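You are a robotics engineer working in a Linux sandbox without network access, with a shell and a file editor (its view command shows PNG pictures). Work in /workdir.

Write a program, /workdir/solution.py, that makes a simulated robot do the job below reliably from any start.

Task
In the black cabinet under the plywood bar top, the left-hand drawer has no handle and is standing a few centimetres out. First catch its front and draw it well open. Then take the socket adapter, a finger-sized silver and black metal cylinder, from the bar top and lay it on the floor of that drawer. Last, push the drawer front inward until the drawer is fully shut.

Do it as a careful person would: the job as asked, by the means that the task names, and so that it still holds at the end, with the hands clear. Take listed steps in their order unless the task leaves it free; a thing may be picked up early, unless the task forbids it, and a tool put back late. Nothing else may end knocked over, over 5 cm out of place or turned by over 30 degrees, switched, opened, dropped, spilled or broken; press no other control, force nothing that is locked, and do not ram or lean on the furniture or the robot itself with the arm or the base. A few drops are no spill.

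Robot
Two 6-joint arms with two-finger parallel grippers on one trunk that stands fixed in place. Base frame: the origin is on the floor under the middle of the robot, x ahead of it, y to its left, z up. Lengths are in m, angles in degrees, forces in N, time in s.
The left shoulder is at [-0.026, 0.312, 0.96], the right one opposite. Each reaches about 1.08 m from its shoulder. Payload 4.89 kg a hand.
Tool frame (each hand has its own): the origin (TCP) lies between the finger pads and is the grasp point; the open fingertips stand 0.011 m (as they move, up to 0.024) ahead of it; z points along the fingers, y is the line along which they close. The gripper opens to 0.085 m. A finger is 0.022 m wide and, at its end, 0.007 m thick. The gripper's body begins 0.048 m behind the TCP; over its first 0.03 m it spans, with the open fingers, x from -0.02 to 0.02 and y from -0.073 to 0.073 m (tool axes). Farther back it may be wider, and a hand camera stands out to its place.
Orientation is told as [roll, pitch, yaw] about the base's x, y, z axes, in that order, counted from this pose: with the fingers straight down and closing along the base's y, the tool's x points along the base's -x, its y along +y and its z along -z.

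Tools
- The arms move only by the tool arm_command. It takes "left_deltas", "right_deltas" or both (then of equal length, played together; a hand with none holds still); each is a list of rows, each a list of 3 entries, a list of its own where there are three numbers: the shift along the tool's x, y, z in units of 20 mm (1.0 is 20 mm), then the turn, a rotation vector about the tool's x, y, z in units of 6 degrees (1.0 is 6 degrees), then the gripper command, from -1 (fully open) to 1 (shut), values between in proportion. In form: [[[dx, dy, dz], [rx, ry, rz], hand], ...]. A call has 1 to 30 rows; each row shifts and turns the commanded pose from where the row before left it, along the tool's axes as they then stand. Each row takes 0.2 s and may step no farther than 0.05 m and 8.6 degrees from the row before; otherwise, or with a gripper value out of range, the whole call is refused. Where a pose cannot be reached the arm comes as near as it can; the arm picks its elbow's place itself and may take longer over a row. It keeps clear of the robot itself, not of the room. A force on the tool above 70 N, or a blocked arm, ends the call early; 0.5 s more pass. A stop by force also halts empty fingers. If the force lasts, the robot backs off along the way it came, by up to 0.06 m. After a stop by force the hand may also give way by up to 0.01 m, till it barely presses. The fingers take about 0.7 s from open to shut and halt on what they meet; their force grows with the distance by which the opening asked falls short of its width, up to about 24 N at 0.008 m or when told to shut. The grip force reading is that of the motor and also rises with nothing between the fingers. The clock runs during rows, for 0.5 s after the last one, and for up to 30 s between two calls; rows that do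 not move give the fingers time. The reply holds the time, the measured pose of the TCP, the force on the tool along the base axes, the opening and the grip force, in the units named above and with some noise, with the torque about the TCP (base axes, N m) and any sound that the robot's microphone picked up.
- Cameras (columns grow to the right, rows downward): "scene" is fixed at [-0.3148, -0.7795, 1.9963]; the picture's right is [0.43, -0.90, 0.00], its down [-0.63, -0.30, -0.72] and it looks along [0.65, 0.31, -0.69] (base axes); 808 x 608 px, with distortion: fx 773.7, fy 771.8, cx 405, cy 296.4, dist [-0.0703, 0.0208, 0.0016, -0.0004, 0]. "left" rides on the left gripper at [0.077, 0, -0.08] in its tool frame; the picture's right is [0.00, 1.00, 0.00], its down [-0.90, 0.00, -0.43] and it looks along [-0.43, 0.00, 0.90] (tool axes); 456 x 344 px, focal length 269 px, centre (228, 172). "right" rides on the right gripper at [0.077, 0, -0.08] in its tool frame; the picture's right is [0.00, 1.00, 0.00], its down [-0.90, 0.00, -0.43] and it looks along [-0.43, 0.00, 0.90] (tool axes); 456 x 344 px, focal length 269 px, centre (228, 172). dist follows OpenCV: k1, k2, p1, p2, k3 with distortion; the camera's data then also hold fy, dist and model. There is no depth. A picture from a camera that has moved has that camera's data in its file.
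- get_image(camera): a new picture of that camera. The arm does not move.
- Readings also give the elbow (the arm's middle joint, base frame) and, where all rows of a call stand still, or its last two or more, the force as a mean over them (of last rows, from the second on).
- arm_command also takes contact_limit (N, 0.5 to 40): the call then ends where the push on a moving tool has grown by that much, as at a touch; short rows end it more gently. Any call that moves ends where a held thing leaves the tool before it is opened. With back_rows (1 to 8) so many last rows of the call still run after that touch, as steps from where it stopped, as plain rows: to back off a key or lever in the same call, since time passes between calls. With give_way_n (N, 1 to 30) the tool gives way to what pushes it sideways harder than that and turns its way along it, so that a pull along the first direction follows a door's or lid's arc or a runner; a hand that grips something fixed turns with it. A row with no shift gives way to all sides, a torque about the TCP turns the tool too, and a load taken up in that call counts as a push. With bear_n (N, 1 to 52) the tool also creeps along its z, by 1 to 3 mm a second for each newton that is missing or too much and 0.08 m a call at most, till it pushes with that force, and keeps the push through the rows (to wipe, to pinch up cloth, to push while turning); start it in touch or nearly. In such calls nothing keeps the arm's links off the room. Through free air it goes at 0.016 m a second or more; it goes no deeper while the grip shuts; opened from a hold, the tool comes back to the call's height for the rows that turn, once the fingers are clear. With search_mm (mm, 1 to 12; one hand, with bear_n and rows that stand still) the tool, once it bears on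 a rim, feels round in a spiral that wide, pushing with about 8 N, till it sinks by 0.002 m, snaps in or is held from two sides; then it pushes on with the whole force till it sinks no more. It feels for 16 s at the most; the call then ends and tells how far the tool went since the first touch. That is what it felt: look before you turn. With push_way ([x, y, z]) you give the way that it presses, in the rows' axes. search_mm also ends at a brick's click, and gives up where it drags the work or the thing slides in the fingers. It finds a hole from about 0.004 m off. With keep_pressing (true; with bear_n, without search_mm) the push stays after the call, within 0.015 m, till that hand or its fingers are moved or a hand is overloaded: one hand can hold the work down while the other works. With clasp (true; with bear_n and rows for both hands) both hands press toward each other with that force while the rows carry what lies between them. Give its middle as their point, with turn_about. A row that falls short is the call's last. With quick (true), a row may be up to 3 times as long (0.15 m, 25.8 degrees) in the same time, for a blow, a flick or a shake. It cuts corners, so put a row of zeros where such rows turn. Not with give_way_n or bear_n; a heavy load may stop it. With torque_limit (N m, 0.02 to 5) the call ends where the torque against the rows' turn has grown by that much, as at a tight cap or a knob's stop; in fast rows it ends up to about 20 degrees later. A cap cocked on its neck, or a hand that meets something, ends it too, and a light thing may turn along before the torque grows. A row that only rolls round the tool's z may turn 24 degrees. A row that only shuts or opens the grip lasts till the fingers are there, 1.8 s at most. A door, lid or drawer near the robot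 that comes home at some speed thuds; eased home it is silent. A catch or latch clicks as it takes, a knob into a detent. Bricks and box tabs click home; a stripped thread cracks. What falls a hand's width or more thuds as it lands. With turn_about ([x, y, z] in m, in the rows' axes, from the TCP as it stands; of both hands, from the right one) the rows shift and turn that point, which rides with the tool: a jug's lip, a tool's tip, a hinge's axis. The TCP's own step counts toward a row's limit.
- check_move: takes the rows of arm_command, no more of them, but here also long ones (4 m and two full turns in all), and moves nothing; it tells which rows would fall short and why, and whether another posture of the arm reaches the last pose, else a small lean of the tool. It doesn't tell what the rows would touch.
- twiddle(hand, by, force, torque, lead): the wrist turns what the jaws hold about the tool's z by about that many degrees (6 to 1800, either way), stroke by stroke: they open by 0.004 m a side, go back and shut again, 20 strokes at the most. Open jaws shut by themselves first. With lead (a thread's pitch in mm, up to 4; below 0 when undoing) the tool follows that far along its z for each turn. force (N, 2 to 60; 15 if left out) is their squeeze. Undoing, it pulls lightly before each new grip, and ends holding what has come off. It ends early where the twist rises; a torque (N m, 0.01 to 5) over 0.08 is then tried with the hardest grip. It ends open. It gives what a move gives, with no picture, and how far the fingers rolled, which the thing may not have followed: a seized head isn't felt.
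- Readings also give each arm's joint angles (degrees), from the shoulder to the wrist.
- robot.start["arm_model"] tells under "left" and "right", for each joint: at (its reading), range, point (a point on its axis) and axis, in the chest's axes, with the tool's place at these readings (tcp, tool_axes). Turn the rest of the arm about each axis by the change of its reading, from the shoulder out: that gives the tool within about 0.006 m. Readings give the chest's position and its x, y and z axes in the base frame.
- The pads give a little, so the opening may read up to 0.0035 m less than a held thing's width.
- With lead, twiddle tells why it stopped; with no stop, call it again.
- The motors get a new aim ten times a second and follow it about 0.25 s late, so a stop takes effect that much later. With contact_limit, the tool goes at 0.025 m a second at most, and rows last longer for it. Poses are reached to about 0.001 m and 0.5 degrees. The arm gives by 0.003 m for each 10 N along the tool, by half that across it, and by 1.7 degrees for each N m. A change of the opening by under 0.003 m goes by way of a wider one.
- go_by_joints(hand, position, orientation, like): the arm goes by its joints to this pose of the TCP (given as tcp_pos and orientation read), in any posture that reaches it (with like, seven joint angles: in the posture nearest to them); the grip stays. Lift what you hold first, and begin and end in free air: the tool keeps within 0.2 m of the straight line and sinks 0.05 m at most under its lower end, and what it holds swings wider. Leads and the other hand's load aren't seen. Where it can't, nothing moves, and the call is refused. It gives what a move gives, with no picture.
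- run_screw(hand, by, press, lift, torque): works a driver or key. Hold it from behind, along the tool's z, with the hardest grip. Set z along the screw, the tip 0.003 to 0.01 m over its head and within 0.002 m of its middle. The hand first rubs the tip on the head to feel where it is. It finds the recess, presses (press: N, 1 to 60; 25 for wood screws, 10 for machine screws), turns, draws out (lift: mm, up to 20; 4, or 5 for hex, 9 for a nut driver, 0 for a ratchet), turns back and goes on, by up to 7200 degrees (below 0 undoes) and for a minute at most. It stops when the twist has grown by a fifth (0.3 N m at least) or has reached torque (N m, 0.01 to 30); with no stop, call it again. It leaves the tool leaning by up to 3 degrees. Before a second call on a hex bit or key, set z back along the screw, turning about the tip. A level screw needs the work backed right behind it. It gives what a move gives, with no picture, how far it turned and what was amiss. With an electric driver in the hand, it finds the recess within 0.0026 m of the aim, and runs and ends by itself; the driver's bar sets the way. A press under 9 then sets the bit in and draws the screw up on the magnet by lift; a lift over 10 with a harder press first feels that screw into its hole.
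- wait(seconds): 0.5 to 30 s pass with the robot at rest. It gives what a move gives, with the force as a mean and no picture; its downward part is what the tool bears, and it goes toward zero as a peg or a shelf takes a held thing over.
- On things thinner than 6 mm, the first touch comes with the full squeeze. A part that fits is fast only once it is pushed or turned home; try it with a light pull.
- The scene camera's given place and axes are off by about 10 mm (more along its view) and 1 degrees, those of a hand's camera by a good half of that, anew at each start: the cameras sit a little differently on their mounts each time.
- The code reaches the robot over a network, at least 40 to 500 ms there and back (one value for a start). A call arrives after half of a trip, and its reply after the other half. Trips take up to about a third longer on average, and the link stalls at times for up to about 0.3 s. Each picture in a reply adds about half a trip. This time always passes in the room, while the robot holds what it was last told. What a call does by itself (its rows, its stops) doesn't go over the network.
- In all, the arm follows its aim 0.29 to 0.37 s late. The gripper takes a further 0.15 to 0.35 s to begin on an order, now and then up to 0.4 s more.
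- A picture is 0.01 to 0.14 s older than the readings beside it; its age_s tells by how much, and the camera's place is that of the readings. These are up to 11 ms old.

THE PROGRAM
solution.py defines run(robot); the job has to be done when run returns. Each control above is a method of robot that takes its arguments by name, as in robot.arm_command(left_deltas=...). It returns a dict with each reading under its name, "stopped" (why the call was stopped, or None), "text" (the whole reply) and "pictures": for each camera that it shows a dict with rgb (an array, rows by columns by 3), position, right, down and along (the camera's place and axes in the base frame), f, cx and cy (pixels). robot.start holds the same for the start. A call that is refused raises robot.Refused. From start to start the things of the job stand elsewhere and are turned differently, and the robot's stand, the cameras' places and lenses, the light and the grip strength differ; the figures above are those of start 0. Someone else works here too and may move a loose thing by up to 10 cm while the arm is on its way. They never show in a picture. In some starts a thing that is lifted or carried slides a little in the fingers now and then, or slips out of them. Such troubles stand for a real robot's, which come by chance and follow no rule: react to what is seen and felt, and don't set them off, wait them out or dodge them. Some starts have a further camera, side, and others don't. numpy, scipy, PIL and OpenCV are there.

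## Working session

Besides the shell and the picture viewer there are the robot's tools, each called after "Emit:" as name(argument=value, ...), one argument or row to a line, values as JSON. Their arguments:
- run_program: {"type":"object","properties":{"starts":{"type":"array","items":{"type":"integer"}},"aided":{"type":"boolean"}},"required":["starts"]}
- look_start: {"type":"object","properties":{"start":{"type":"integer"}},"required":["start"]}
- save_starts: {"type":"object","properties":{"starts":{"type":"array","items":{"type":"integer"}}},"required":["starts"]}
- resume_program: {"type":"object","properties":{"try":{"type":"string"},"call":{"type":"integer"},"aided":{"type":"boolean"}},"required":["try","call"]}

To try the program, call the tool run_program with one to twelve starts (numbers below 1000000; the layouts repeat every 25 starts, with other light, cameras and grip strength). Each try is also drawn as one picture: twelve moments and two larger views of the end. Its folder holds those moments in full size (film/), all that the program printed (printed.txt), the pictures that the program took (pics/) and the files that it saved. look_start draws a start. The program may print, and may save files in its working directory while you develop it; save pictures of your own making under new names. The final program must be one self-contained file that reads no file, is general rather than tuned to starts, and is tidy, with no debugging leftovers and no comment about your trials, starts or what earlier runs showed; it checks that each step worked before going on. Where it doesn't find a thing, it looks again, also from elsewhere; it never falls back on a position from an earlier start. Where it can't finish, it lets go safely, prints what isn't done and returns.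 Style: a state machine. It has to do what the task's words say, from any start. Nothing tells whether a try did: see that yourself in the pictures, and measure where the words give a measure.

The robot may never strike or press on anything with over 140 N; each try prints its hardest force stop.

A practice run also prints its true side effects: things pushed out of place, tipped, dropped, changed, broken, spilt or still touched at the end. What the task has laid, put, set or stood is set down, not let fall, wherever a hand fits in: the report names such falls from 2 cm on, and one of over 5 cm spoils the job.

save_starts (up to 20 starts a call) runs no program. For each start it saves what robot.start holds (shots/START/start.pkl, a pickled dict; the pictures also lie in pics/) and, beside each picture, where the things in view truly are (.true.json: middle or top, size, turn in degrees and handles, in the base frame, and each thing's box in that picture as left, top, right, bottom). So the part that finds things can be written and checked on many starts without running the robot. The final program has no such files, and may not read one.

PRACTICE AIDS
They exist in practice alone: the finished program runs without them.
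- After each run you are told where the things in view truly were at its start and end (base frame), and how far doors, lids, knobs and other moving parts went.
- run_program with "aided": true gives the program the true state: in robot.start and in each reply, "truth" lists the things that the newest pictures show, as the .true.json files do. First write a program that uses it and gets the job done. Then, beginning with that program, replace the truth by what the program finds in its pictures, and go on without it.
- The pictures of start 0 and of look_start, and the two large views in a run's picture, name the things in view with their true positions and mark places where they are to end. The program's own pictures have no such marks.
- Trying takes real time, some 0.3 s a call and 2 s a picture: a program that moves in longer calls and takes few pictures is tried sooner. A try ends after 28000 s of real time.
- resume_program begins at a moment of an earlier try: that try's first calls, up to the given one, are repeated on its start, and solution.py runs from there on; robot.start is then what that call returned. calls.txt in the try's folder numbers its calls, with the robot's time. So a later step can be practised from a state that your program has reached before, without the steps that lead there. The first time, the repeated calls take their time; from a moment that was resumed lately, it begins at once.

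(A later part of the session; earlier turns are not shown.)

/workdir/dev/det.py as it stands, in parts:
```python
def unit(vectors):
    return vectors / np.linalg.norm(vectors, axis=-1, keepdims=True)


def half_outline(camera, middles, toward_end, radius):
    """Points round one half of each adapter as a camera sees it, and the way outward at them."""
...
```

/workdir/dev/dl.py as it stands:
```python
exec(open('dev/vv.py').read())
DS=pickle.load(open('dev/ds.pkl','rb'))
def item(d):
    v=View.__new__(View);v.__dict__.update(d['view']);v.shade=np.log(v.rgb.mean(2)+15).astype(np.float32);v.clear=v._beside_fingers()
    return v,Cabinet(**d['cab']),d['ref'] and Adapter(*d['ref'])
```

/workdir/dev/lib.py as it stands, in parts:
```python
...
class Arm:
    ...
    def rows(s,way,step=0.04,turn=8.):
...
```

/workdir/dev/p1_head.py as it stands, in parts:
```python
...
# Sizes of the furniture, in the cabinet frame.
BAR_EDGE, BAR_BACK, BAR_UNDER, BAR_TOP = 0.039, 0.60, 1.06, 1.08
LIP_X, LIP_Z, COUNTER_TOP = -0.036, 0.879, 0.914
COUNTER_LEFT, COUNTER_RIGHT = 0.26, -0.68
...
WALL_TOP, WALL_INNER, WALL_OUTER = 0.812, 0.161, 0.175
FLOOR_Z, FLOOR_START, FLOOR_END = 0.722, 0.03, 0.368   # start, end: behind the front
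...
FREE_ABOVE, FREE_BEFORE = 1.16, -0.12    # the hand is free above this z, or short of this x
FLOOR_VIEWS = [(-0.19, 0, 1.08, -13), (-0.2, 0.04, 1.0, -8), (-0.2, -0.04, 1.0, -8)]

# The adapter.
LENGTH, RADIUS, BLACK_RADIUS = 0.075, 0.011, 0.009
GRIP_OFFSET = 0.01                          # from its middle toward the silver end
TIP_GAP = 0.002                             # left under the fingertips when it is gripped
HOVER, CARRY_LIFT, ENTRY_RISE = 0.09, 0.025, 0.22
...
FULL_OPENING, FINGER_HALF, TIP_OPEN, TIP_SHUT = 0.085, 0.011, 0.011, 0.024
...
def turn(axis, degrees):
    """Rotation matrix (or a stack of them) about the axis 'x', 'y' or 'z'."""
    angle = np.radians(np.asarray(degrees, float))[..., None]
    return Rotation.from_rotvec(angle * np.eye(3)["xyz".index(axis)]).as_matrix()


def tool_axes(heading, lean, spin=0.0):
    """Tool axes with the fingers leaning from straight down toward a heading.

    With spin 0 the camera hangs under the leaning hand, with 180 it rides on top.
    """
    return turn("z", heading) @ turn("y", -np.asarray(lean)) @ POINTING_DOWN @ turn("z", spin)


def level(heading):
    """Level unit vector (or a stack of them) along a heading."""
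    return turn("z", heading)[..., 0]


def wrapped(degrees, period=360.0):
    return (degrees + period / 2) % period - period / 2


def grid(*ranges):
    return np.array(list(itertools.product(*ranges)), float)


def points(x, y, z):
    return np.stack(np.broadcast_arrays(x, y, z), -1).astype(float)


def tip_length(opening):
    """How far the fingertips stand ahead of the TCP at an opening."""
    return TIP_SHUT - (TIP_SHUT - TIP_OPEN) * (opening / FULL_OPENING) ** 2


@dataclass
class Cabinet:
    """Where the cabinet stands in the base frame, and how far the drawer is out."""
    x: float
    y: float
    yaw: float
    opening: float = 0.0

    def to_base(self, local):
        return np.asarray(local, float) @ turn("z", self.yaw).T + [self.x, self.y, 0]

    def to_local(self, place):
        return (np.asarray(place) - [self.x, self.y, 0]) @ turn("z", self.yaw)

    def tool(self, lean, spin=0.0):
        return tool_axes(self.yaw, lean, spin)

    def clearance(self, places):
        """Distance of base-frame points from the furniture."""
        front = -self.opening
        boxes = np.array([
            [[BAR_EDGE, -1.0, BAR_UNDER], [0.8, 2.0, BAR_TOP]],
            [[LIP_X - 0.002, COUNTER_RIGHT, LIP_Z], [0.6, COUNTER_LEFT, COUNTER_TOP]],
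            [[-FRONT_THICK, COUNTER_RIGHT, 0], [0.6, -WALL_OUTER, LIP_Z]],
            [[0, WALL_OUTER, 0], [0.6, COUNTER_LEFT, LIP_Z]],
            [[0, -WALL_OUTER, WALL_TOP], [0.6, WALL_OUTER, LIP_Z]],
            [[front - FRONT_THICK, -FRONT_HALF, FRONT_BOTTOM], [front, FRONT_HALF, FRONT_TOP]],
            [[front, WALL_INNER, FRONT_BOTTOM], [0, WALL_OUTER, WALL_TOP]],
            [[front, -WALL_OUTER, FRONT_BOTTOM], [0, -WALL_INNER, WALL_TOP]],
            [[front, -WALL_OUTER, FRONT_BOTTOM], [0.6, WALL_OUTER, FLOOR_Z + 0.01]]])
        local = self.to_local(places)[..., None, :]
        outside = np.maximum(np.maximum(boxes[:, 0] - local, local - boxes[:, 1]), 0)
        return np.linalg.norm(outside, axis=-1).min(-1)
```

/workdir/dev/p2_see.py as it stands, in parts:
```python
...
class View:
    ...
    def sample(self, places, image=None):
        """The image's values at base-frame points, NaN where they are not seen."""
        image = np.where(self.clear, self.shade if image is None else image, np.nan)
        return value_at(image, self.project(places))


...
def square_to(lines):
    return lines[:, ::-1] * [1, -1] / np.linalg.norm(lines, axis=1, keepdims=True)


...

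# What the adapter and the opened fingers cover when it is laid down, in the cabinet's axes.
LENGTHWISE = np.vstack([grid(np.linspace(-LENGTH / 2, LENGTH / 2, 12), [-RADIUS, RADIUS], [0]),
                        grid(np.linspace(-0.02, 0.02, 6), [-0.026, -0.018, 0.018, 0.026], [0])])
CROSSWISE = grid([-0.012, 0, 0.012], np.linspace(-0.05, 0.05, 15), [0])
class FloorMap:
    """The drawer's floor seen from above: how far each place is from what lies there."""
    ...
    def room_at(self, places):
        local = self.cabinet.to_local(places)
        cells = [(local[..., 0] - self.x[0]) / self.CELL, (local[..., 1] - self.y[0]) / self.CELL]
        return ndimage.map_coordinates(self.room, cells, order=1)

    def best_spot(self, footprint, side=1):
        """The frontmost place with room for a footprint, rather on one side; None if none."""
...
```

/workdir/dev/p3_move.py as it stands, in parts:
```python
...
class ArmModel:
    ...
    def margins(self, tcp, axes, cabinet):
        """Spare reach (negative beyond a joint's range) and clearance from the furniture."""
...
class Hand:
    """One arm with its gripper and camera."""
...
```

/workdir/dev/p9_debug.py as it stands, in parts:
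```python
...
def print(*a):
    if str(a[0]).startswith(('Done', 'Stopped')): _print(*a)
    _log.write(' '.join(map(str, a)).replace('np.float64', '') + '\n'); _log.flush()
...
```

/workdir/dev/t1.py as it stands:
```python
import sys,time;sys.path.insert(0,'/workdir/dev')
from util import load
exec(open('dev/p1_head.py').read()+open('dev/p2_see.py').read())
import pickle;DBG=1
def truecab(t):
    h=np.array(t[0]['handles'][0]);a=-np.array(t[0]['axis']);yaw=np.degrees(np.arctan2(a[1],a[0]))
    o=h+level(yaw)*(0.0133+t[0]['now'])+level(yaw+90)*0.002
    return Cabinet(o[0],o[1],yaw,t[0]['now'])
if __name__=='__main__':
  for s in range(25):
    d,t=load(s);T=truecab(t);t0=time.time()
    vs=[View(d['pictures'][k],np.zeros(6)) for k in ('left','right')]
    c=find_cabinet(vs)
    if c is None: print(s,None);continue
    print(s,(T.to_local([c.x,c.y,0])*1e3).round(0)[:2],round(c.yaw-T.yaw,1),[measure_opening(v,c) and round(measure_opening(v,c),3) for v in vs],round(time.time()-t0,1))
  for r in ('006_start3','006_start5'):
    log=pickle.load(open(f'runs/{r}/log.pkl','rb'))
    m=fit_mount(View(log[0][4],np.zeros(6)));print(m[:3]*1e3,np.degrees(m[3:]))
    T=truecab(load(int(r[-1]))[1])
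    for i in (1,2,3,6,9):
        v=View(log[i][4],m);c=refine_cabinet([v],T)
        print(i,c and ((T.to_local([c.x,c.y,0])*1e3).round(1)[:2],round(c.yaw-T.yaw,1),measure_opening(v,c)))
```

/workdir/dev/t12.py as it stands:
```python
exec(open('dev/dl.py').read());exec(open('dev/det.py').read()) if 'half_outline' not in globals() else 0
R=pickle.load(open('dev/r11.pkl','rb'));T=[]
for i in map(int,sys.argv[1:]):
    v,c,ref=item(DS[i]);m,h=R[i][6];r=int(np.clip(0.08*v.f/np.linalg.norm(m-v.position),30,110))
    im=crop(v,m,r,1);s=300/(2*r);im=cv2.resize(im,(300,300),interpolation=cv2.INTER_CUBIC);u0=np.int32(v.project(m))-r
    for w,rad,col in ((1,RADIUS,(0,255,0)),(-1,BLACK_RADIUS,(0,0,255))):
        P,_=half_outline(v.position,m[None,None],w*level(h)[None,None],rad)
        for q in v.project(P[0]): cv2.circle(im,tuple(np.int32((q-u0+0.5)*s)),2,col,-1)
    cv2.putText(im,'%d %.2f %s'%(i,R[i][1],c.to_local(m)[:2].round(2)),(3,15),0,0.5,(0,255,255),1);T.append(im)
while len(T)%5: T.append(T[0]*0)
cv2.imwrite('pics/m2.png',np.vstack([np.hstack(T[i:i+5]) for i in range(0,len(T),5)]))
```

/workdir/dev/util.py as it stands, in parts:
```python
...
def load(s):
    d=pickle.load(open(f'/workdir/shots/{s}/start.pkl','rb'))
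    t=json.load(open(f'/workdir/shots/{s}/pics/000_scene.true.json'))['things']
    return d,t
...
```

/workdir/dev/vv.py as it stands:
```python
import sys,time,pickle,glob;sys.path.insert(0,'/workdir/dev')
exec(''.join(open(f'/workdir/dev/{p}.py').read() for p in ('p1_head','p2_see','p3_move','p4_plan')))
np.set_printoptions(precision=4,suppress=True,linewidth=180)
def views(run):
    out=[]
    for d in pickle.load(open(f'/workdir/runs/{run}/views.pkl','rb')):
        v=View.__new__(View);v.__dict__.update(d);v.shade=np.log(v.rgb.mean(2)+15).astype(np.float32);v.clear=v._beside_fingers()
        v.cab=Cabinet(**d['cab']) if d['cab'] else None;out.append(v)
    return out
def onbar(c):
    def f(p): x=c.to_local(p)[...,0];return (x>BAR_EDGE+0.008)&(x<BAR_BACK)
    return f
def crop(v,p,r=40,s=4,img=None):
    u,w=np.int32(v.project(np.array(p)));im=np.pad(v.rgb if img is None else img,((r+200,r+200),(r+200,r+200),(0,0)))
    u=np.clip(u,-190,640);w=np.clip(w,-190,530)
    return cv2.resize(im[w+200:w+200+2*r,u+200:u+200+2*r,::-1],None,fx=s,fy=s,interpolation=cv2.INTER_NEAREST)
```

```bash
cd /workdir && python3 - <<'EOF'
exec(open('dev/dl.py').read());exec(open('dev/det.py').read())
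R=pickle.load(open('dev/r11.pkl','rb'));rows=[]
for r in R:
    d=DS[r[0]]
    if r[1]<1.2: continue
    v,c,ref=item(d);m,h=r[6];good=r[4] is not None and np.hypot(*r[4][:2])<13
    L=np.log(v.rgb+10.0);f=[]
    for w,rad in ((1,RADIUS),(-1,BLACK_RADIUS)):
        P,N=half_outline(v.position,m[None,None],w*level(h)[None,None],rad)
        Q=np.concatenate([P-k*rad*N for k in (0.3,0.6,0.9)],1)
        f.append(np.array([np.nanmean(v.sample(Q,L[...,k])) for k in range(3)]))
        if w==1: O=np.array([np.nanmedian(v.sample(P+0.008*N,L[...,k])) for k in range(3)])
    rows.append((good,d['ground'],r[0],r[1],f[0][1]-f[0][0],f[0][2]-f[0][1],f[1][1]-f[1][0],f[0][1]-O[1],f[1][1]-O[1],f[0][1]-f[0][0]-O[1]+O[0]))
A=np.array(rows)
print('cols: score, silver g-r, silver b-g, black g-r, silver bright, black bright, silver tint rel')
for g in (BAR_TOP,COUNTER_TOP,FLOOR_Z):
    for good in (1,0):
        B=A[(A[:,0]==good)&(A[:,1]==g)]
        if len(B): print(g,good,len(B));print(np.percentile(B[:,3:],[0,10,50,90,100],axis=0).round(2))
B=A[A[:,0]==0];print(B[np.argsort(-B[:,3])[:14],1:].round(2))
EOF
python3 dev/t12.py 383 0 110 175 232
```

```text
cols: score, silver g-r, silver b-g, black g-r, silver bright, black bright, silver tint rel
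1.08 1 175
[[ 1.26  0.03 -0.04 -0.08 -0.78 -1.54  0.08]
 [ 1.62  0.07 -0.01 -0.04 -0.64 -1.29  0.11]
 [ 1.8   0.15  0.04  0.02 -0.32 -1.09  0.2 ]
 [ 2.08  0.19  0.08  0.09 -0.11 -0.54  0.23]
 [ 2.17  0.25  0.13  0.14  0.11  0.16  0.26]]
0.914 1 12
[[ 1.62  0.1  -0.06 -0.07 -0.34 -1.09  0.11]
 [ 1.86  0.12 -0.02 -0.04  0.03 -1.06  0.2 ]
 [ 1.98  0.14  0.01 -0.02  0.49 -0.57  0.23]
 [ 2.04  0.15  0.05  0.01  0.61  0.1   0.3 ]
 [ 2.06  0.16  0.07  0.02  0.91  0.4   0.33]]
0.914 0 64
[[ 1.21 -0.22 -0.14 -0.72 -0.98 -1.15 -0.02]
 [ 1.22 -0.15 -0.1  -0.27 -0.63 -0.81  0.04]
 [ 1.28 -0.06 -0.03 -0.14  0.03 -0.4   0.13]
 [ 1.41  0.01  0.08  0.02  1.29  0.12  0.38]
 [ 1.54  0.06  0.24  0.08  2.37  1.82  0.82]]
0.722 1 51
[[ 1.21  0.03 -0.1  -0.14 -0.65 -1.73  0.13]
 [ 1.61  0.06 -0.07 -0.08 -0.54 -1.68  0.18]
 [ 1.95  0.1  -0.01 -0.04 -0.34 -1.16  0.21]
 [ 2.1   0.18  0.06  0.03  0.2  -0.72  0.25]
 [ 2.15  0.23  0.09  0.07  0.47 -0.36  0.3 ]]
[[  0.91 383.     1.54  -0.07  -0.03  -0.1   -0.79  -1.15   0.2 ]
 [  0.91   0.     1.47  -0.1   -0.06  -0.16  -0.05  -0.48   0.09]
 [  0.91 270.     1.45  -0.02  -0.04  -0.11  -0.58  -0.81   0.22]
 [  0.91 110.     1.44  -0.05   0.02  -0.16   0.14  -0.2    0.15]
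 [  0.91 175.     1.44  -0.03   0.06  -0.14  -0.63  -0.1   -0.01]
 [  0.91 231.     1.43  -0.     0.04   0.02  -0.18  -0.64   0.13]
 [  0.91 255.     1.42  -0.05  -0.02  -0.17   0.05  -0.59   0.12]
 [  0.91 370.     1.4   -0.09  -0.02  -0.21   0.05  -0.46   0.11]
 [  0.91 523.     1.39  -0.08  -0.02  -0.17   0.27  -0.1    0.12]
 [  0.91  26.     1.37  -0.17  -0.1   -0.25   0.06  -0.29   0.08]
 [  0.91   8.     1.37  -0.08  -0.06  -0.2    0.15  -0.25   0.13]
 [  0.91 304.     1.36  -0.02  -0.    -0.19   0.2   -0.56   0.15]
 [  0.91 118.     1.36  -0.08  -0.06  -0.19   0.14  -0.22   0.13]
 [  0.91 129.     1.35  -0.18  -0.1   -0.25   0.07  -0.26   0.09]]
```

View /workdir/pics/m2.png

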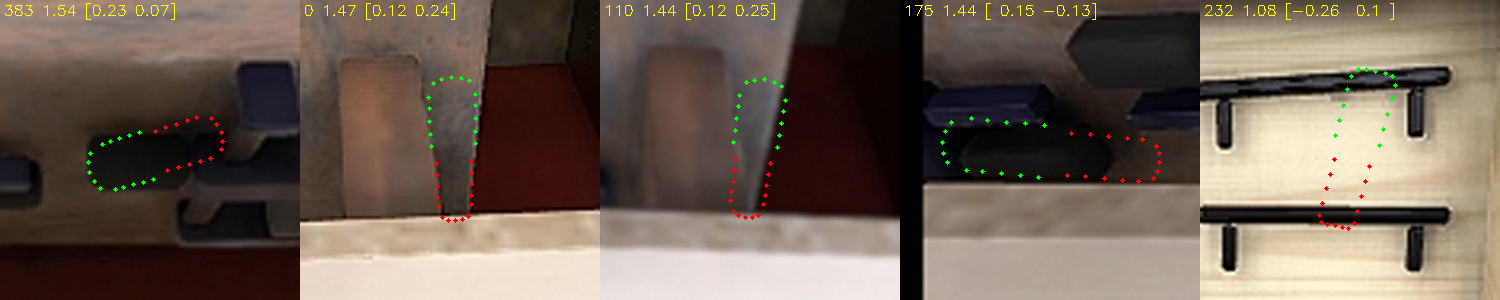

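```bash
cd /workdir && mkdir -p dev/bak && cp dev/p[1-5]_*.py dev/bak/ && python3 - <<'EOF'
p='dev/p1_head.py';s=open(p).read()
s=s.replace("BAR_EDGE, BAR_BACK, BAR_UNDER, BAR_TOP = 0.039, 0.60, 1.06, 1.08","BAR_EDGE, BAR_UNDER, BAR_TOP = 0.039, 1.06, 1.08")
s=s.replace('''FLOOR_VIEWS = [(-0.19, 0, 1.08, -13), (-0.2, 0.04, 1.0, -8), (-0.2, -0.04, 1.0, -8)]
''','''
# The surfaces that the adapter may lie on, by their height: how far they extend in x and y,
# and where to look at them from (x, y, z, lean).
EXTENTS = {BAR_TOP: ((BAR_EDGE, 0.5), (-0.6, 0.6)),
           COUNTER_TOP: ((LIP_X, 0.22), (COUNTER_RIGHT, COUNTER_LEFT)),
           FLOOR_Z: ((-0.33, 0.07), (-WALL_INNER, WALL_INNER))}
VIEWPOINTS = {BAR_TOP: [(x, y, 1.33, lean) for x, lean in ((-0.08, 32), (-0.17, 25))
                        for y in (0, -0.15, 0.15, -0.3, 0.3)],
              COUNTER_TOP: [(-0.1, y, 1.12, 30) for y in (0, 0.15, -0.15, -0.35)],
              FLOOR_Z: [(-0.19, 0, 1.08, -13), (-0.2, 0.04, 1.0, -8), (-0.2, -0.04, 1.0, -8),
                        (-0.14, 0, 0.9, 28)]}
''')
s=s.replace('''def grid(*ranges):''','''def unit(vectors):
    return vectors / np.linalg.norm(vectors, axis=-1, keepdims=True)


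def grid(*ranges):''')
s=s.replace('''            [[LIP_X - 0.002, COUNTER_RIGHT''','''            [[0.105, 0.17, COUNTER_TOP], [0.6, COUNTER_LEFT, BAR_UNDER]],
            [[LIP_X - 0.002, COUNTER_RIGHT''')
open(p,'w').write(s)

p='dev/p2_see.py';s=open(p).read()
s=s.replace("    return lines[:, ::-1] * [1, -1] / np.linalg.norm(lines, axis=1, keepdims=True)","    return unit(lines[:, ::-1] * [1, -1])")
i=s.index('@dataclass\nclass Adapter');j=s.index('# What the adapter and the opened fingers')
s=s[:i]+'''@dataclass
class Adapter:
    """The adapter at rest on a surface: its middle, and the heading of its silver end."""
    middle: np.ndarray
    heading: float
    ground: float


def half_outline(camera, middles, toward_end, radius):
    """Points round one half of each adapter as a camera sees it, and the way outward at them."""
    end = middles + LENGTH / 2 * toward_end
    ray = unit(end - camera)
    side = unit(np.cross(toward_end, ray))
    beyond = np.cross(ray, side)
    squash = np.abs((toward_end * ray).sum(-1, keepdims=True))
    flank = np.linspace(0.85, 0.08, 5) * LENGTH / 2
    back = np.r_[flank, np.zeros(5), flank[::-1]][:, None]
    angle = np.radians(np.r_[np.zeros(5), np.linspace(40, 140, 5), np.full(5, 180)])[:, None]
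    rim = np.cos(angle) * side + squash * np.sin(angle) * beyond
    outward = (squash + 0.05) * np.cos(angle) * side + np.sin(angle) * beyond
    return end - back * toward_end + radius * rim, unit(outward)


def likeness(view, tint, poses, ground, gap):
    """For each pose (x, y, heading): how well a greenish half and a dark half stand out there."""
    middles, along = points(poses[:, :1], poses[:, 1:2], ground + RADIUS), level(poses[:, 2])[:, None]
    score, tints = 0, []
    for toward_end, radius, image in ((along, RADIUS, tint / 0.12 - view.shade / 3),
                                      (-along, BLACK_RADIUS, tint / 0.25 - view.shade / 0.7)):
        places, outward = half_outline(view.position, middles, toward_end, radius)
        step = view.sample(places - gap * outward, image) - view.sample(places + gap * outward, image)
        score += np.nan_to_num(np.tanh(step)).mean(1)
        tints.append(np.nan_to_num(view.sample(places - radius / 2 * outward, tint)).mean(1))
    return score + 0.3 * np.tanh((tints[0] - tints[1]) / 0.08) + 2 * np.minimum(tints[0], 0.12)


def find_adapter(view, cabinet, ground):
    """The adapter on a surface, sought round the greenest spots. None if it doesn't show."""
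    smooth = ndimage.gaussian_filter(np.log(view.rgb + 10.0), (0.7, 0.7, 0))
    red, green, blue = np.moveaxis(smooth, 2, 0)
    tint = green - red - np.maximum(blue - green - 0.2, 0)
    x, y = (np.arange(*extent, 0.004) for extent in EXTENTS[ground])
    cells = cabinet.to_base(points(x[:, None], y, ground + RADIUS))
    tints = view.sample(cells, tint)
    seen = np.isfinite(tints)
    if not seen.any():
        return None
    tints[~seen] = np.median(tints[seen])
    spot = ndimage.gaussian_filter(tints, 2) - ndimage.gaussian_filter(tints, 8)
    peaks = seen & (spot == ndimage.maximum_filter(spot, 7)) & (spot > 0.015)
    along, across, half_turn = grid(np.arange(-0.042, 0.01, 0.004), np.linspace(-0.009, 0.009, 7),
                                    np.arange(0, 180, 10)).T
    nudges = grid(range(-4, 5), range(-4, 5), range(-6000, 6001, 1500))
    best, most = None, 1.5
    for seed, flip in itertools.product(cells[peaks][np.argsort(-spot[peaks])[:6]], (0, 180)):
        heading = half_turn + flip
        middles = seed + along[:, None] * level(heading) + across[:, None] * level(heading + 90)
        poses = np.column_stack([middles[:, :2], heading])
        pixel = np.linalg.norm(seed - view.position) / view.f
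        for gap, step in ((0.004, 0.0015), (0.002 + pixel, 0.0005), (0.001 + pixel, 0)):
            score = likeness(view, tint, poses, ground, gap)
            pose = poses[score.argmax()]
            poses = pose + step * nudges
        if score.max() > most:
            best, most = Adapter(np.r_[pose[:2], ground + RADIUS], pose[2], ground), score.max()
    return best


'''+s[j:]
open(p,'w').write(s)
EOF
cat > dev/p4_plan.py <<'EOF'


# ---------------------------------------------------------------- grasp planning

@dataclass
class Hold:
    """The fingertips round a point of the adapter's axis.

    With a positive lean the camera hangs under the hand, with a negative one it is on top.
    """
    point: np.ndarray
    heading: float
    lean: float

    def is_on(self, ground):
        return abs(self.point[2] - RADIUS - ground) < 0.01

    def toward(self, other, share):
        return Hold(self.point + share * (other.point - self.point),
                    self.heading + share * (other.heading - self.heading),
                    self.lean + share * (other.lean - self.lean))

    def backed(self, rise):
        """The same hold, drawn up and back; more flatly from under the bar top."""
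        limit = 60 if self.is_on(COUNTER_TOP) else 32
        way = tool_axes(self.heading, np.clip(self.lean, -limit, limit))[:, 2]
        return Hold(self.point + rise * way / way[2], self.heading, self.lean)


@dataclass
class Grasp:
    """A way to take the adapter and to set it down again."""
    hand: Hand
    skew: float       # of the hand against the adapter, which turns into line; 90 is end to end
    source: Hold
    target: Hold

    @property
    def width(self):
        return LENGTH if self.skew == 90 else 2 * RADIUS

    @property
    def spread(self):
        """The opening that goes round the adapter with a little to spare."""
        return min(self.width + 0.018 + 0.0006 * abs(self.skew), FULL_OPENING)

    def is_like(self, other):
        mine, theirs = self.source, other.source
        return (self.hand is other.hand and np.linalg.norm(mine.point - theirs.point) < 0.015
                and abs(wrapped(mine.heading - theirs.heading)) < 10 and abs(mine.lean - theirs.lean) < 10)

    def pose(self, hold):
        """The tool's pose for a hold; the fingertips just clear what the adapter lies on."""
        axes, slope = tool_axes(hold.heading, hold.lean), np.radians(abs(self.source.lean))
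        beyond = (RADIUS - FINGER_HALF * np.sin(slope) - TIP_GAP) / np.cos(slope)
        return hold.point - (tip_length(self.width) - beyond) * axes[:, 2], axes

    def fingertips(self):
        """The ground that the fingertips sweep as they close."""
        aside = np.linspace(self.width / 2 + 0.004, self.spread / 2 + 0.007, 4)
        swept = grid(np.linspace(-FINGER_HALF, FINGER_HALF, 5), np.r_[aside, -aside], [0])
        return self.source.point + swept @ turn("z", self.source.heading).T

    def glide(self, start, end):
        """Holds from one to another, turning the way round that the last joint allows."""
        roll = self.hand.model.roll(*self.pose(end)) - self.hand.model.roll(*self.pose(start))
        swing = wrapped(end.heading - start.heading + roll) - roll
        end = Hold(end.point, start.heading + swing, end.lean)
        return [start.toward(end, share) for share in np.linspace(0, 1, 7)]

    def way(self, cabinet):
        """Poses from just over the source to just over the target."""
        source, target = self.source, self.target
        lifted, entry = source.backed(CARRY_LIFT), target.backed(ENTRY_RISE)
        if target.is_on(BAR_TOP):
            holds = self.glide(lifted, target.backed(CARRY_LIFT))[:-1]
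        elif source.is_on(BAR_TOP):
            height, crossing = lifted.point[2], np.clip(cabinet.to_local(source.point)[1], -0.09, 0.09)
            edge = Hold(cabinet.to_base([BAR_EDGE + 0.02, crossing, height]), target.heading,
                        max(source.lean, target.lean, key=abs))
            holds = [*self.glide(lifted, edge), replace(target, point=np.r_[entry.point[:2], height]), entry]
        elif source.is_on(COUNTER_TOP):
            holds = self.glide(lifted, entry)
        else:
            holds = [lifted, *self.glide(source.backed(HOVER), target.backed(HOVER))]
        return [self.pose(hold) for hold in (*holds, target.backed(CARRY_LIFT))]

    def margin(self, cabinet):
        """The least room left, in reach and round the arm, on the whole way."""
        def least(poses):
            spare, clearance = self.hand.model.margins(*map(np.array, zip(*poses)), cabinet)
            return min(spare.min() - 0.01, clearance.min() - 0.006)

        ends = least([self.pose(hold.backed(rise)) for hold in (self.source, self.target)
                      for rise in (0, HOVER / 2, HOVER)])
        return ends if ends < 0 else min(ends, least(self.way(cabinet)))


def best_grasp(costed, cabinet, failed=()):
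    """Of (cost, grasp) pairs the workable one that is cheapest, given its margin and past failures."""
    best, least = None, np.inf
    for cost, grasp in sorted(costed, key=lambda pair: pair[0]):
        if cost >= least:
            break
        margin, failures = grasp.margin(cabinet), sum(map(grasp.is_like, failed))
        cost += 400 * max(0.015 - margin, 0) + 15 * failures
        if margin > 0 and failures < 2 and cost < least:
            best, least = grasp, cost
    return best


def grasps_to_lay(hands, adapter, floor, most_tilt=0):
    """Grips that can go straight on into the drawer, leaning in under the counter."""
    on_bar = adapter.ground == BAR_TOP
    leans = range(-54, 43, 4) if on_bar else range(-70, 43, 8)
    offsets = (GRIP_OFFSET,) if on_bar else (GRIP_OFFSET, 0.025, -0.02)
    for hand in hands:
        lengthwise, crosswise = (floor.best_spot(footprint, hand.model.hand)
                                 for footprint in (LENGTHWISE, CROSSWISE))
        for skew, offset, flip, lean in itertools.product(
                (0, 90, -15, 15, -30, 30), offsets, (0, 180), leans):
            if skew == 90:
                spot, laid_lean, tilt, cost = crosswise, 30, 0, 8 + abs(lean) / 8
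                if offset != GRIP_OFFSET or lean < 0 and on_bar:
                    continue
                offset = 0
            else:
                laid_lean = np.clip(lean, 26, 38) if lean > -20 else np.clip(lean, -58, -50)
                spot, tilt = lengthwise, abs(lean - laid_lean)
                cost = abs(lean - 30) / 3 + (skew != 0) * (12 + abs(skew) / 5) + tilt / 2
                cost += 200 * abs(offset - GRIP_OFFSET)
            if spot is None or tilt > most_tilt:
                continue
            heading = floor.cabinet.yaw + 180 * (laid_lean < 0)
            grasp = Grasp(hand, skew,
                          Hold(adapter.middle + offset * level(adapter.heading),
                               adapter.heading + flip + skew, lean),
                          Hold(spot + offset * level(heading + flip), heading, laid_lean))
            if adapter.ground == FLOOR_Z:
                cost += 100 * np.mean(floor.room_at(grasp.fingertips()) < 0.001)
            yield cost + 2 * (hand is not hands[0]), grasp


def grasps_to_fetch(hands, adapter, floor):
    """Far-reaching grips that bring the adapter to where an arm can take it on from."""
    def outward(hand, place):
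        return np.degrees(np.arctan2(*(place - hand.model.base)[1::-1]))

    cabinet = floor.cabinet
    for taker in hands if adapter.ground == BAR_TOP else ():
        side = np.clip(cabinet.to_local(taker.model.base)[1], -0.25, 0.25)
        place = cabinet.to_base([BAR_EDGE + 0.06, side, BAR_TOP + RADIUS])
        staged = Adapter(place, outward(taker, place), BAR_TOP)
        if not best_grasp(grasps_to_lay([taker], staged, floor), cabinet):
            continue
        for hand, skew, flip, lean in itertools.product(
                hands, [*range(-40, 41, 10), 90], (0, 180), range(-60, 61, 6)):
            source = Hold(adapter.middle + (skew != 90) * GRIP_OFFSET * level(adapter.heading),
                          adapter.heading + flip + skew, lean)
            ahead = 180 * (lean < 0)
            aside = np.clip(wrapped(source.heading - ahead - outward(hand, source.point)), -10, 10)
            cost = min(abs(skew), 50) / 4 + abs(lean) / 8
            yield (cost + 2 * (hand is not hands[0]) + 2 * (hand is not taker),
                   Grasp(hand, skew, source, Hold(place, staged.heading + ahead + aside, lean)))
EOF
cat > dev/t13.py <<'EOF'
exec(open('dev/vv.py').read())
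from util import load
from t1 import truecab
from multiprocessing import Pool
class R: pass
V=views('011_start16');r=R();r.start=load(1)[0]
F0=FloorMap(V[4],V[4].cab)
def setup(s):
    T=Cabinet(**truecab(load(s)[1]).__dict__);T.opening=F0.cabinet.opening
    F=FloorMap.__new__(FloorMap);F.__dict__.update(F0.__dict__);F.cabinet=T
    hands=[Hand(r,'left'),Hand(r,'right')]
    return T,F,(hands[::-1] if T.y<0 else hands)
def desc(g): return g and '%s skew %d lean %d>%d'%(g.hand.side[0],g.skew,g.source.lean,g.target.lean)
def plan(hands,ad,F):
    for kind,c in (('lay',grasps_to_lay(hands,ad,F)),('fetch',grasps_to_fetch(hands,ad,F)),('tilt',grasps_to_lay(hands,ad,F,26))):
        g=best_grasp(c,F.cabinet)
        if g: return kind,g
    return 'none',None
def lay(s):
    T,F,hands=setup(s);a=[x for x in load(s)[1] if 'adapter' in x['name']][0];t=time.process_time()
    k,g=plan(hands,Adapter(np.array(a['centre']),a['yaw']+180,BAR_TOP),F)
    return s,k,desc(g),g and round(float(g.margin(T)),3),round(time.process_time()-t,1)
def fallen(k):
    g=np.random.default_rng(k);T,F,hands=setup(g.integers(25));t=time.process_time()
    if k%2: z=COUNTER_TOP;p=[g.uniform(-.01,.12),g.uniform(-.25,.14)]
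    else: z=FLOOR_Z;p=[g.uniform(-.29,.03),g.uniform(-.125,.125)]
    h=g.uniform(0,360);kind,G=plan(hands,Adapter(T.to_base([*p,z+RADIUS]),h+T.yaw,z),F)
    return z,np.round(p,2).tolist(),round(wrapped(h,180)),kind,desc(G),round(time.process_time()-t,1)
if __name__=='__main__':
  with Pool(2) as P:
    if 'l' in sys.argv[1]:
        for x in P.map(lay,range(25)): print(*x)
    if 'f' in sys.argv[1]:
        res=P.map(fallen,range(120));print(Counter((x[0],x[3]) for x in res),max(x[-1] for x in res));print(Counter(x[4] and x[4].split('lean')[1].split('>')[1] for x in res))
        for x in sorted(res,key=lambda x:x[:2]):
            if x[3]=='none': print(*x[:3],end=' | ')
EOF
time python3 dev/t13.py lf
```

```text
0 lay r skew 0 lean 30>30 0.014 0.2
1 lay l skew 90 lean 34>30 0.019 0.3
2 lay r skew 0 lean 38>38 0.011 0.2
3 lay l skew 90 lean 26>30 0.02 0.3
4 fetch l skew -20 lean 54>54 0.018 2.9
5 lay r skew 0 lean 30>30 0.014 0.2
6 lay r skew 90 lean 34>30 0.014 0.3
7 lay l skew 0 lean 38>38 0.011 0.2
8 lay r skew 0 lean 38>38 0.011 0.2
9 lay l skew 90 lean 38>30 0.012 0.4
10 fetch l skew 0 lean 42>42 0.012 2.1
11 lay l skew 0 lean 30>30 0.016 0.2
12 lay l skew 90 lean 38>30 0.012 0.4
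13 lay l skew 0 lean 38>38 0.011 0.2
14 lay r skew 90 lean 38>30 0.014 0.4
15 lay r skew 0 lean 34>34 0.014 0.2
16 lay l skew 0 lean 34>34 0.016 0.2
17 lay r skew 90 lean 42>30 0.005 0.5
18 fetch l skew 90 lean -48>-48 0.016 6.8
19 lay l skew 90 lean 42>30 0.005 0.4
20 lay r skew 90 lean 30>30 0.02 0.4
21 lay l skew 90 lean 34>30 0.017 0.3
22 lay l skew 90 lean 26>30 0.018 0.3
23 fetch r skew 30 lean 42>42 0.008 6.0
24 lay r skew 90 lean 34>30 0.02 0.3
Counter({(0.722, 'lay'): 50, (0.914, 'lay'): 44, (0.914, 'none'): 11, (0.722, 'none'): 6, (0.914, 'tilt'): 5, (0.722, 'tilt'): 4}) 5.6
Counter({'34': 40, '30': 32, '26': 22, None: 17, '38': 9})
0.722 [-0.02, -0.11] -75 | 0.722 [-0.01, 0.11] -18 | 0.722 [0.01, -0.08] 65 | 0.722 [0.01, -0.06] 78 | 0.722 [0.03, -0.05] -76 | 0.722 [0.03, 0.05] 80 | 0.914 [0.09, -0.2] -62 | 0.914 [0.1, -0.16] 83 | 0.914 [0.1, -0.12] 16 | 0.914 [0.1, -0.05] -77 | 0.914 [0.1, 0.04] -61 | 0.914 [0.1, 0.07] -86 | 0.914 [0.11, -0.19] -18 | 0.914 [0.11, 0.05] 81 | 0.914 [0.11, 0.07] -75 | 0.914 [0.12, -0.21] 2 | 0.914 [0.12, -0.17] 2 | 
real	1m59.865s
user	2m49.029s
sys	0m5.617s
```

```bash
cd /workdir && ls -la . dev dev/bak && cat build.sh && wc -l dev/p*.py
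```

```text
.:
total 84
drwxr-xr-x  7 agent agent  4096 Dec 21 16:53 .
drwxr-xr-x 22 root  root   4096 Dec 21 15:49 ..
-rwxr-xr-x  1 agent agent   251 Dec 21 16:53 build.sh
drwxr-xr-x  3 agent agent  4096 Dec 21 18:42 dev
drwxr-xr-x  2 agent agent  4096 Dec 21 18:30 pics
drwxr-xr-x 54 agent agent  4096 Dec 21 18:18 runs
drwxr-xr-x 27 agent agent  4096 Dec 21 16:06 shots
-rw-r--r--  1 agent agent 50707 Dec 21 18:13 solution.py
drwxr-xr-x  3 agent agent  4096 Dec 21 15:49 start0

dev:
total 207368
drwxr-xr-x 3 agent agent      4096 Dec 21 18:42 .
drwxr-xr-x 7 agent agent      4096 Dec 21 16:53 ..
-rw-r--r-- 1 agent agent      2115 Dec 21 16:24 ba.py
drwxr-xr-x 2 agent agent      4096 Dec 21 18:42 bak
-rw-r--r-- 1 agent agent  14128119 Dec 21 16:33 cal.pkl
-rw-r--r-- 1 agent agent      3368 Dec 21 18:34 det.py
-rw-r--r-- 1 agent agent       283 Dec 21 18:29 dl.py
-rw-r--r-- 1 agent agent 197897078 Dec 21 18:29 ds.pkl
-rw-r--r-- 1 agent agent      2667 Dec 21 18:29 ds.py
-rw-r--r-- 1 agent agent       968 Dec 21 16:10 ex1.py
-rw-r--r-- 1 agent agent      1375 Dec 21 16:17 ex2.py
-rw-r--r-- 1 agent agent      1649 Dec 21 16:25 ex3.py
-rw-r--r-- 1 agent agent      1302 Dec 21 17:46 ex4.py
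-rw-r--r-- 1 agent agent      1464 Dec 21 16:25 f1.py
-rw-r--r-- 1 agent agent      2235 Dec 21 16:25 lib.py
-rw-r--r-- 1 agent agent       771 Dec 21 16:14 mont.py
-rw-r--r-- 1 agent agent      5400 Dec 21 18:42 p1_head.py
-rw-r--r-- 1 agent agent     13413 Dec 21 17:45 p2_old.py
-rw-r--r-- 1 agent agent     16240 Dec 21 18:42 p2_see.py
-rw-r--r-- 1 agent agent      7106 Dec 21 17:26 p3_move.py
-rw-r--r-- 1 agent agent      8081 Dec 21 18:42 p4_plan.py
-rw-r--r-- 1 agent agent     13363 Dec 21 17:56 p5_job.py
-rw-r--r-- 1 agent agent      2376 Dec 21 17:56 p9_debug.py
-rw-r--r-- 1 agent agent      1518 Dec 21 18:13 p9_drop.py
-rw-r--r-- 1 agent agent    103467 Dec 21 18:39 r11.pkl
-rw-r--r-- 1 agent agent       887 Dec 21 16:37 t.py
-rw-r--r-- 1 agent agent      1168 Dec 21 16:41 t1.py
-rw-r--r-- 1 agent agent      1187 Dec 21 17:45 t10.py
-rw-r--r-- 1 agent agent      1569 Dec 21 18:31 t11.py
-rw-r--r-- 1 agent agent       867 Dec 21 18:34 t12.py
-rw-r--r-- 1 agent agent      1922 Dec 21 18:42 t13.py
-rw-r--r-- 1 agent agent      1272 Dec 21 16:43 t2.py
-rw-r--r-- 1 agent agent      1574 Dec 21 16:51 t3.py
-rw-r--r-- 1 agent agent       648 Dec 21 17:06 t4.py
-rw-r--r-- 1 agent agent       778 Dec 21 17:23 t5.py
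-rw-r--r-- 1 agent agent      1528 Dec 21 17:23 t6.py
-rw-r--r-- 1 agent agent       798 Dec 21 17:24 t7.py
-rw-r--r-- 1 agent agent      1598 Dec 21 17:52 t8.py
-rw-r--r-- 1 agent agent       683 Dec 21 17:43 t9.py
-rw-r--r-- 1 agent agent      1341 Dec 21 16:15 util.py
-rw-r--r-- 1 agent agent       950 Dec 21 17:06 vv.py
-rw-r--r-- 1 agent agent      1205 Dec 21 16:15 xs.py

dev/bak:
total 80
drwxr-xr-x 2 agent agent  4096 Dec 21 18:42 .
drwxr-xr-x 3 agent agent  4096 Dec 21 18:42 ..
-rw-r--r-- 1 agent agent  4634 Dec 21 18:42 p1_head.py
-rw-r--r-- 1 agent agent 13413 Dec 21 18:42 p2_old.py
-rw-r--r-- 1 agent agent 15714 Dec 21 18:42 p2_see.py
-rw-r--r-- 1 agent agent  7106 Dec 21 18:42 p3_move.py
-rw-r--r-- 1 agent agent  5935 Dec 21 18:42 p4_plan.py
-rw-r--r-- 1 agent agent 13363 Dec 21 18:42 p5_job.py
#!/bin/bash
cd /workdir
cat dev/p1_head.py dev/p2_see.py dev/p3_move.py dev/p4_plan.py dev/p5_job.py > solution.py
[ "$1" = dev ] && cat dev/p9_debug.py >> solution.py
python3 -c "import ast;ast.parse(open('solution.py').read())" && wc -l solution.py
  133 dev/p1_head.py
  272 dev/p2_old.py
  327 dev/p2_see.py
  138 dev/p3_move.py
  164 dev/p4_plan.py
  298 dev/p5_job.py
   50 dev/p9_debug.py
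   30 dev/p9_drop.py
 1412 total
```

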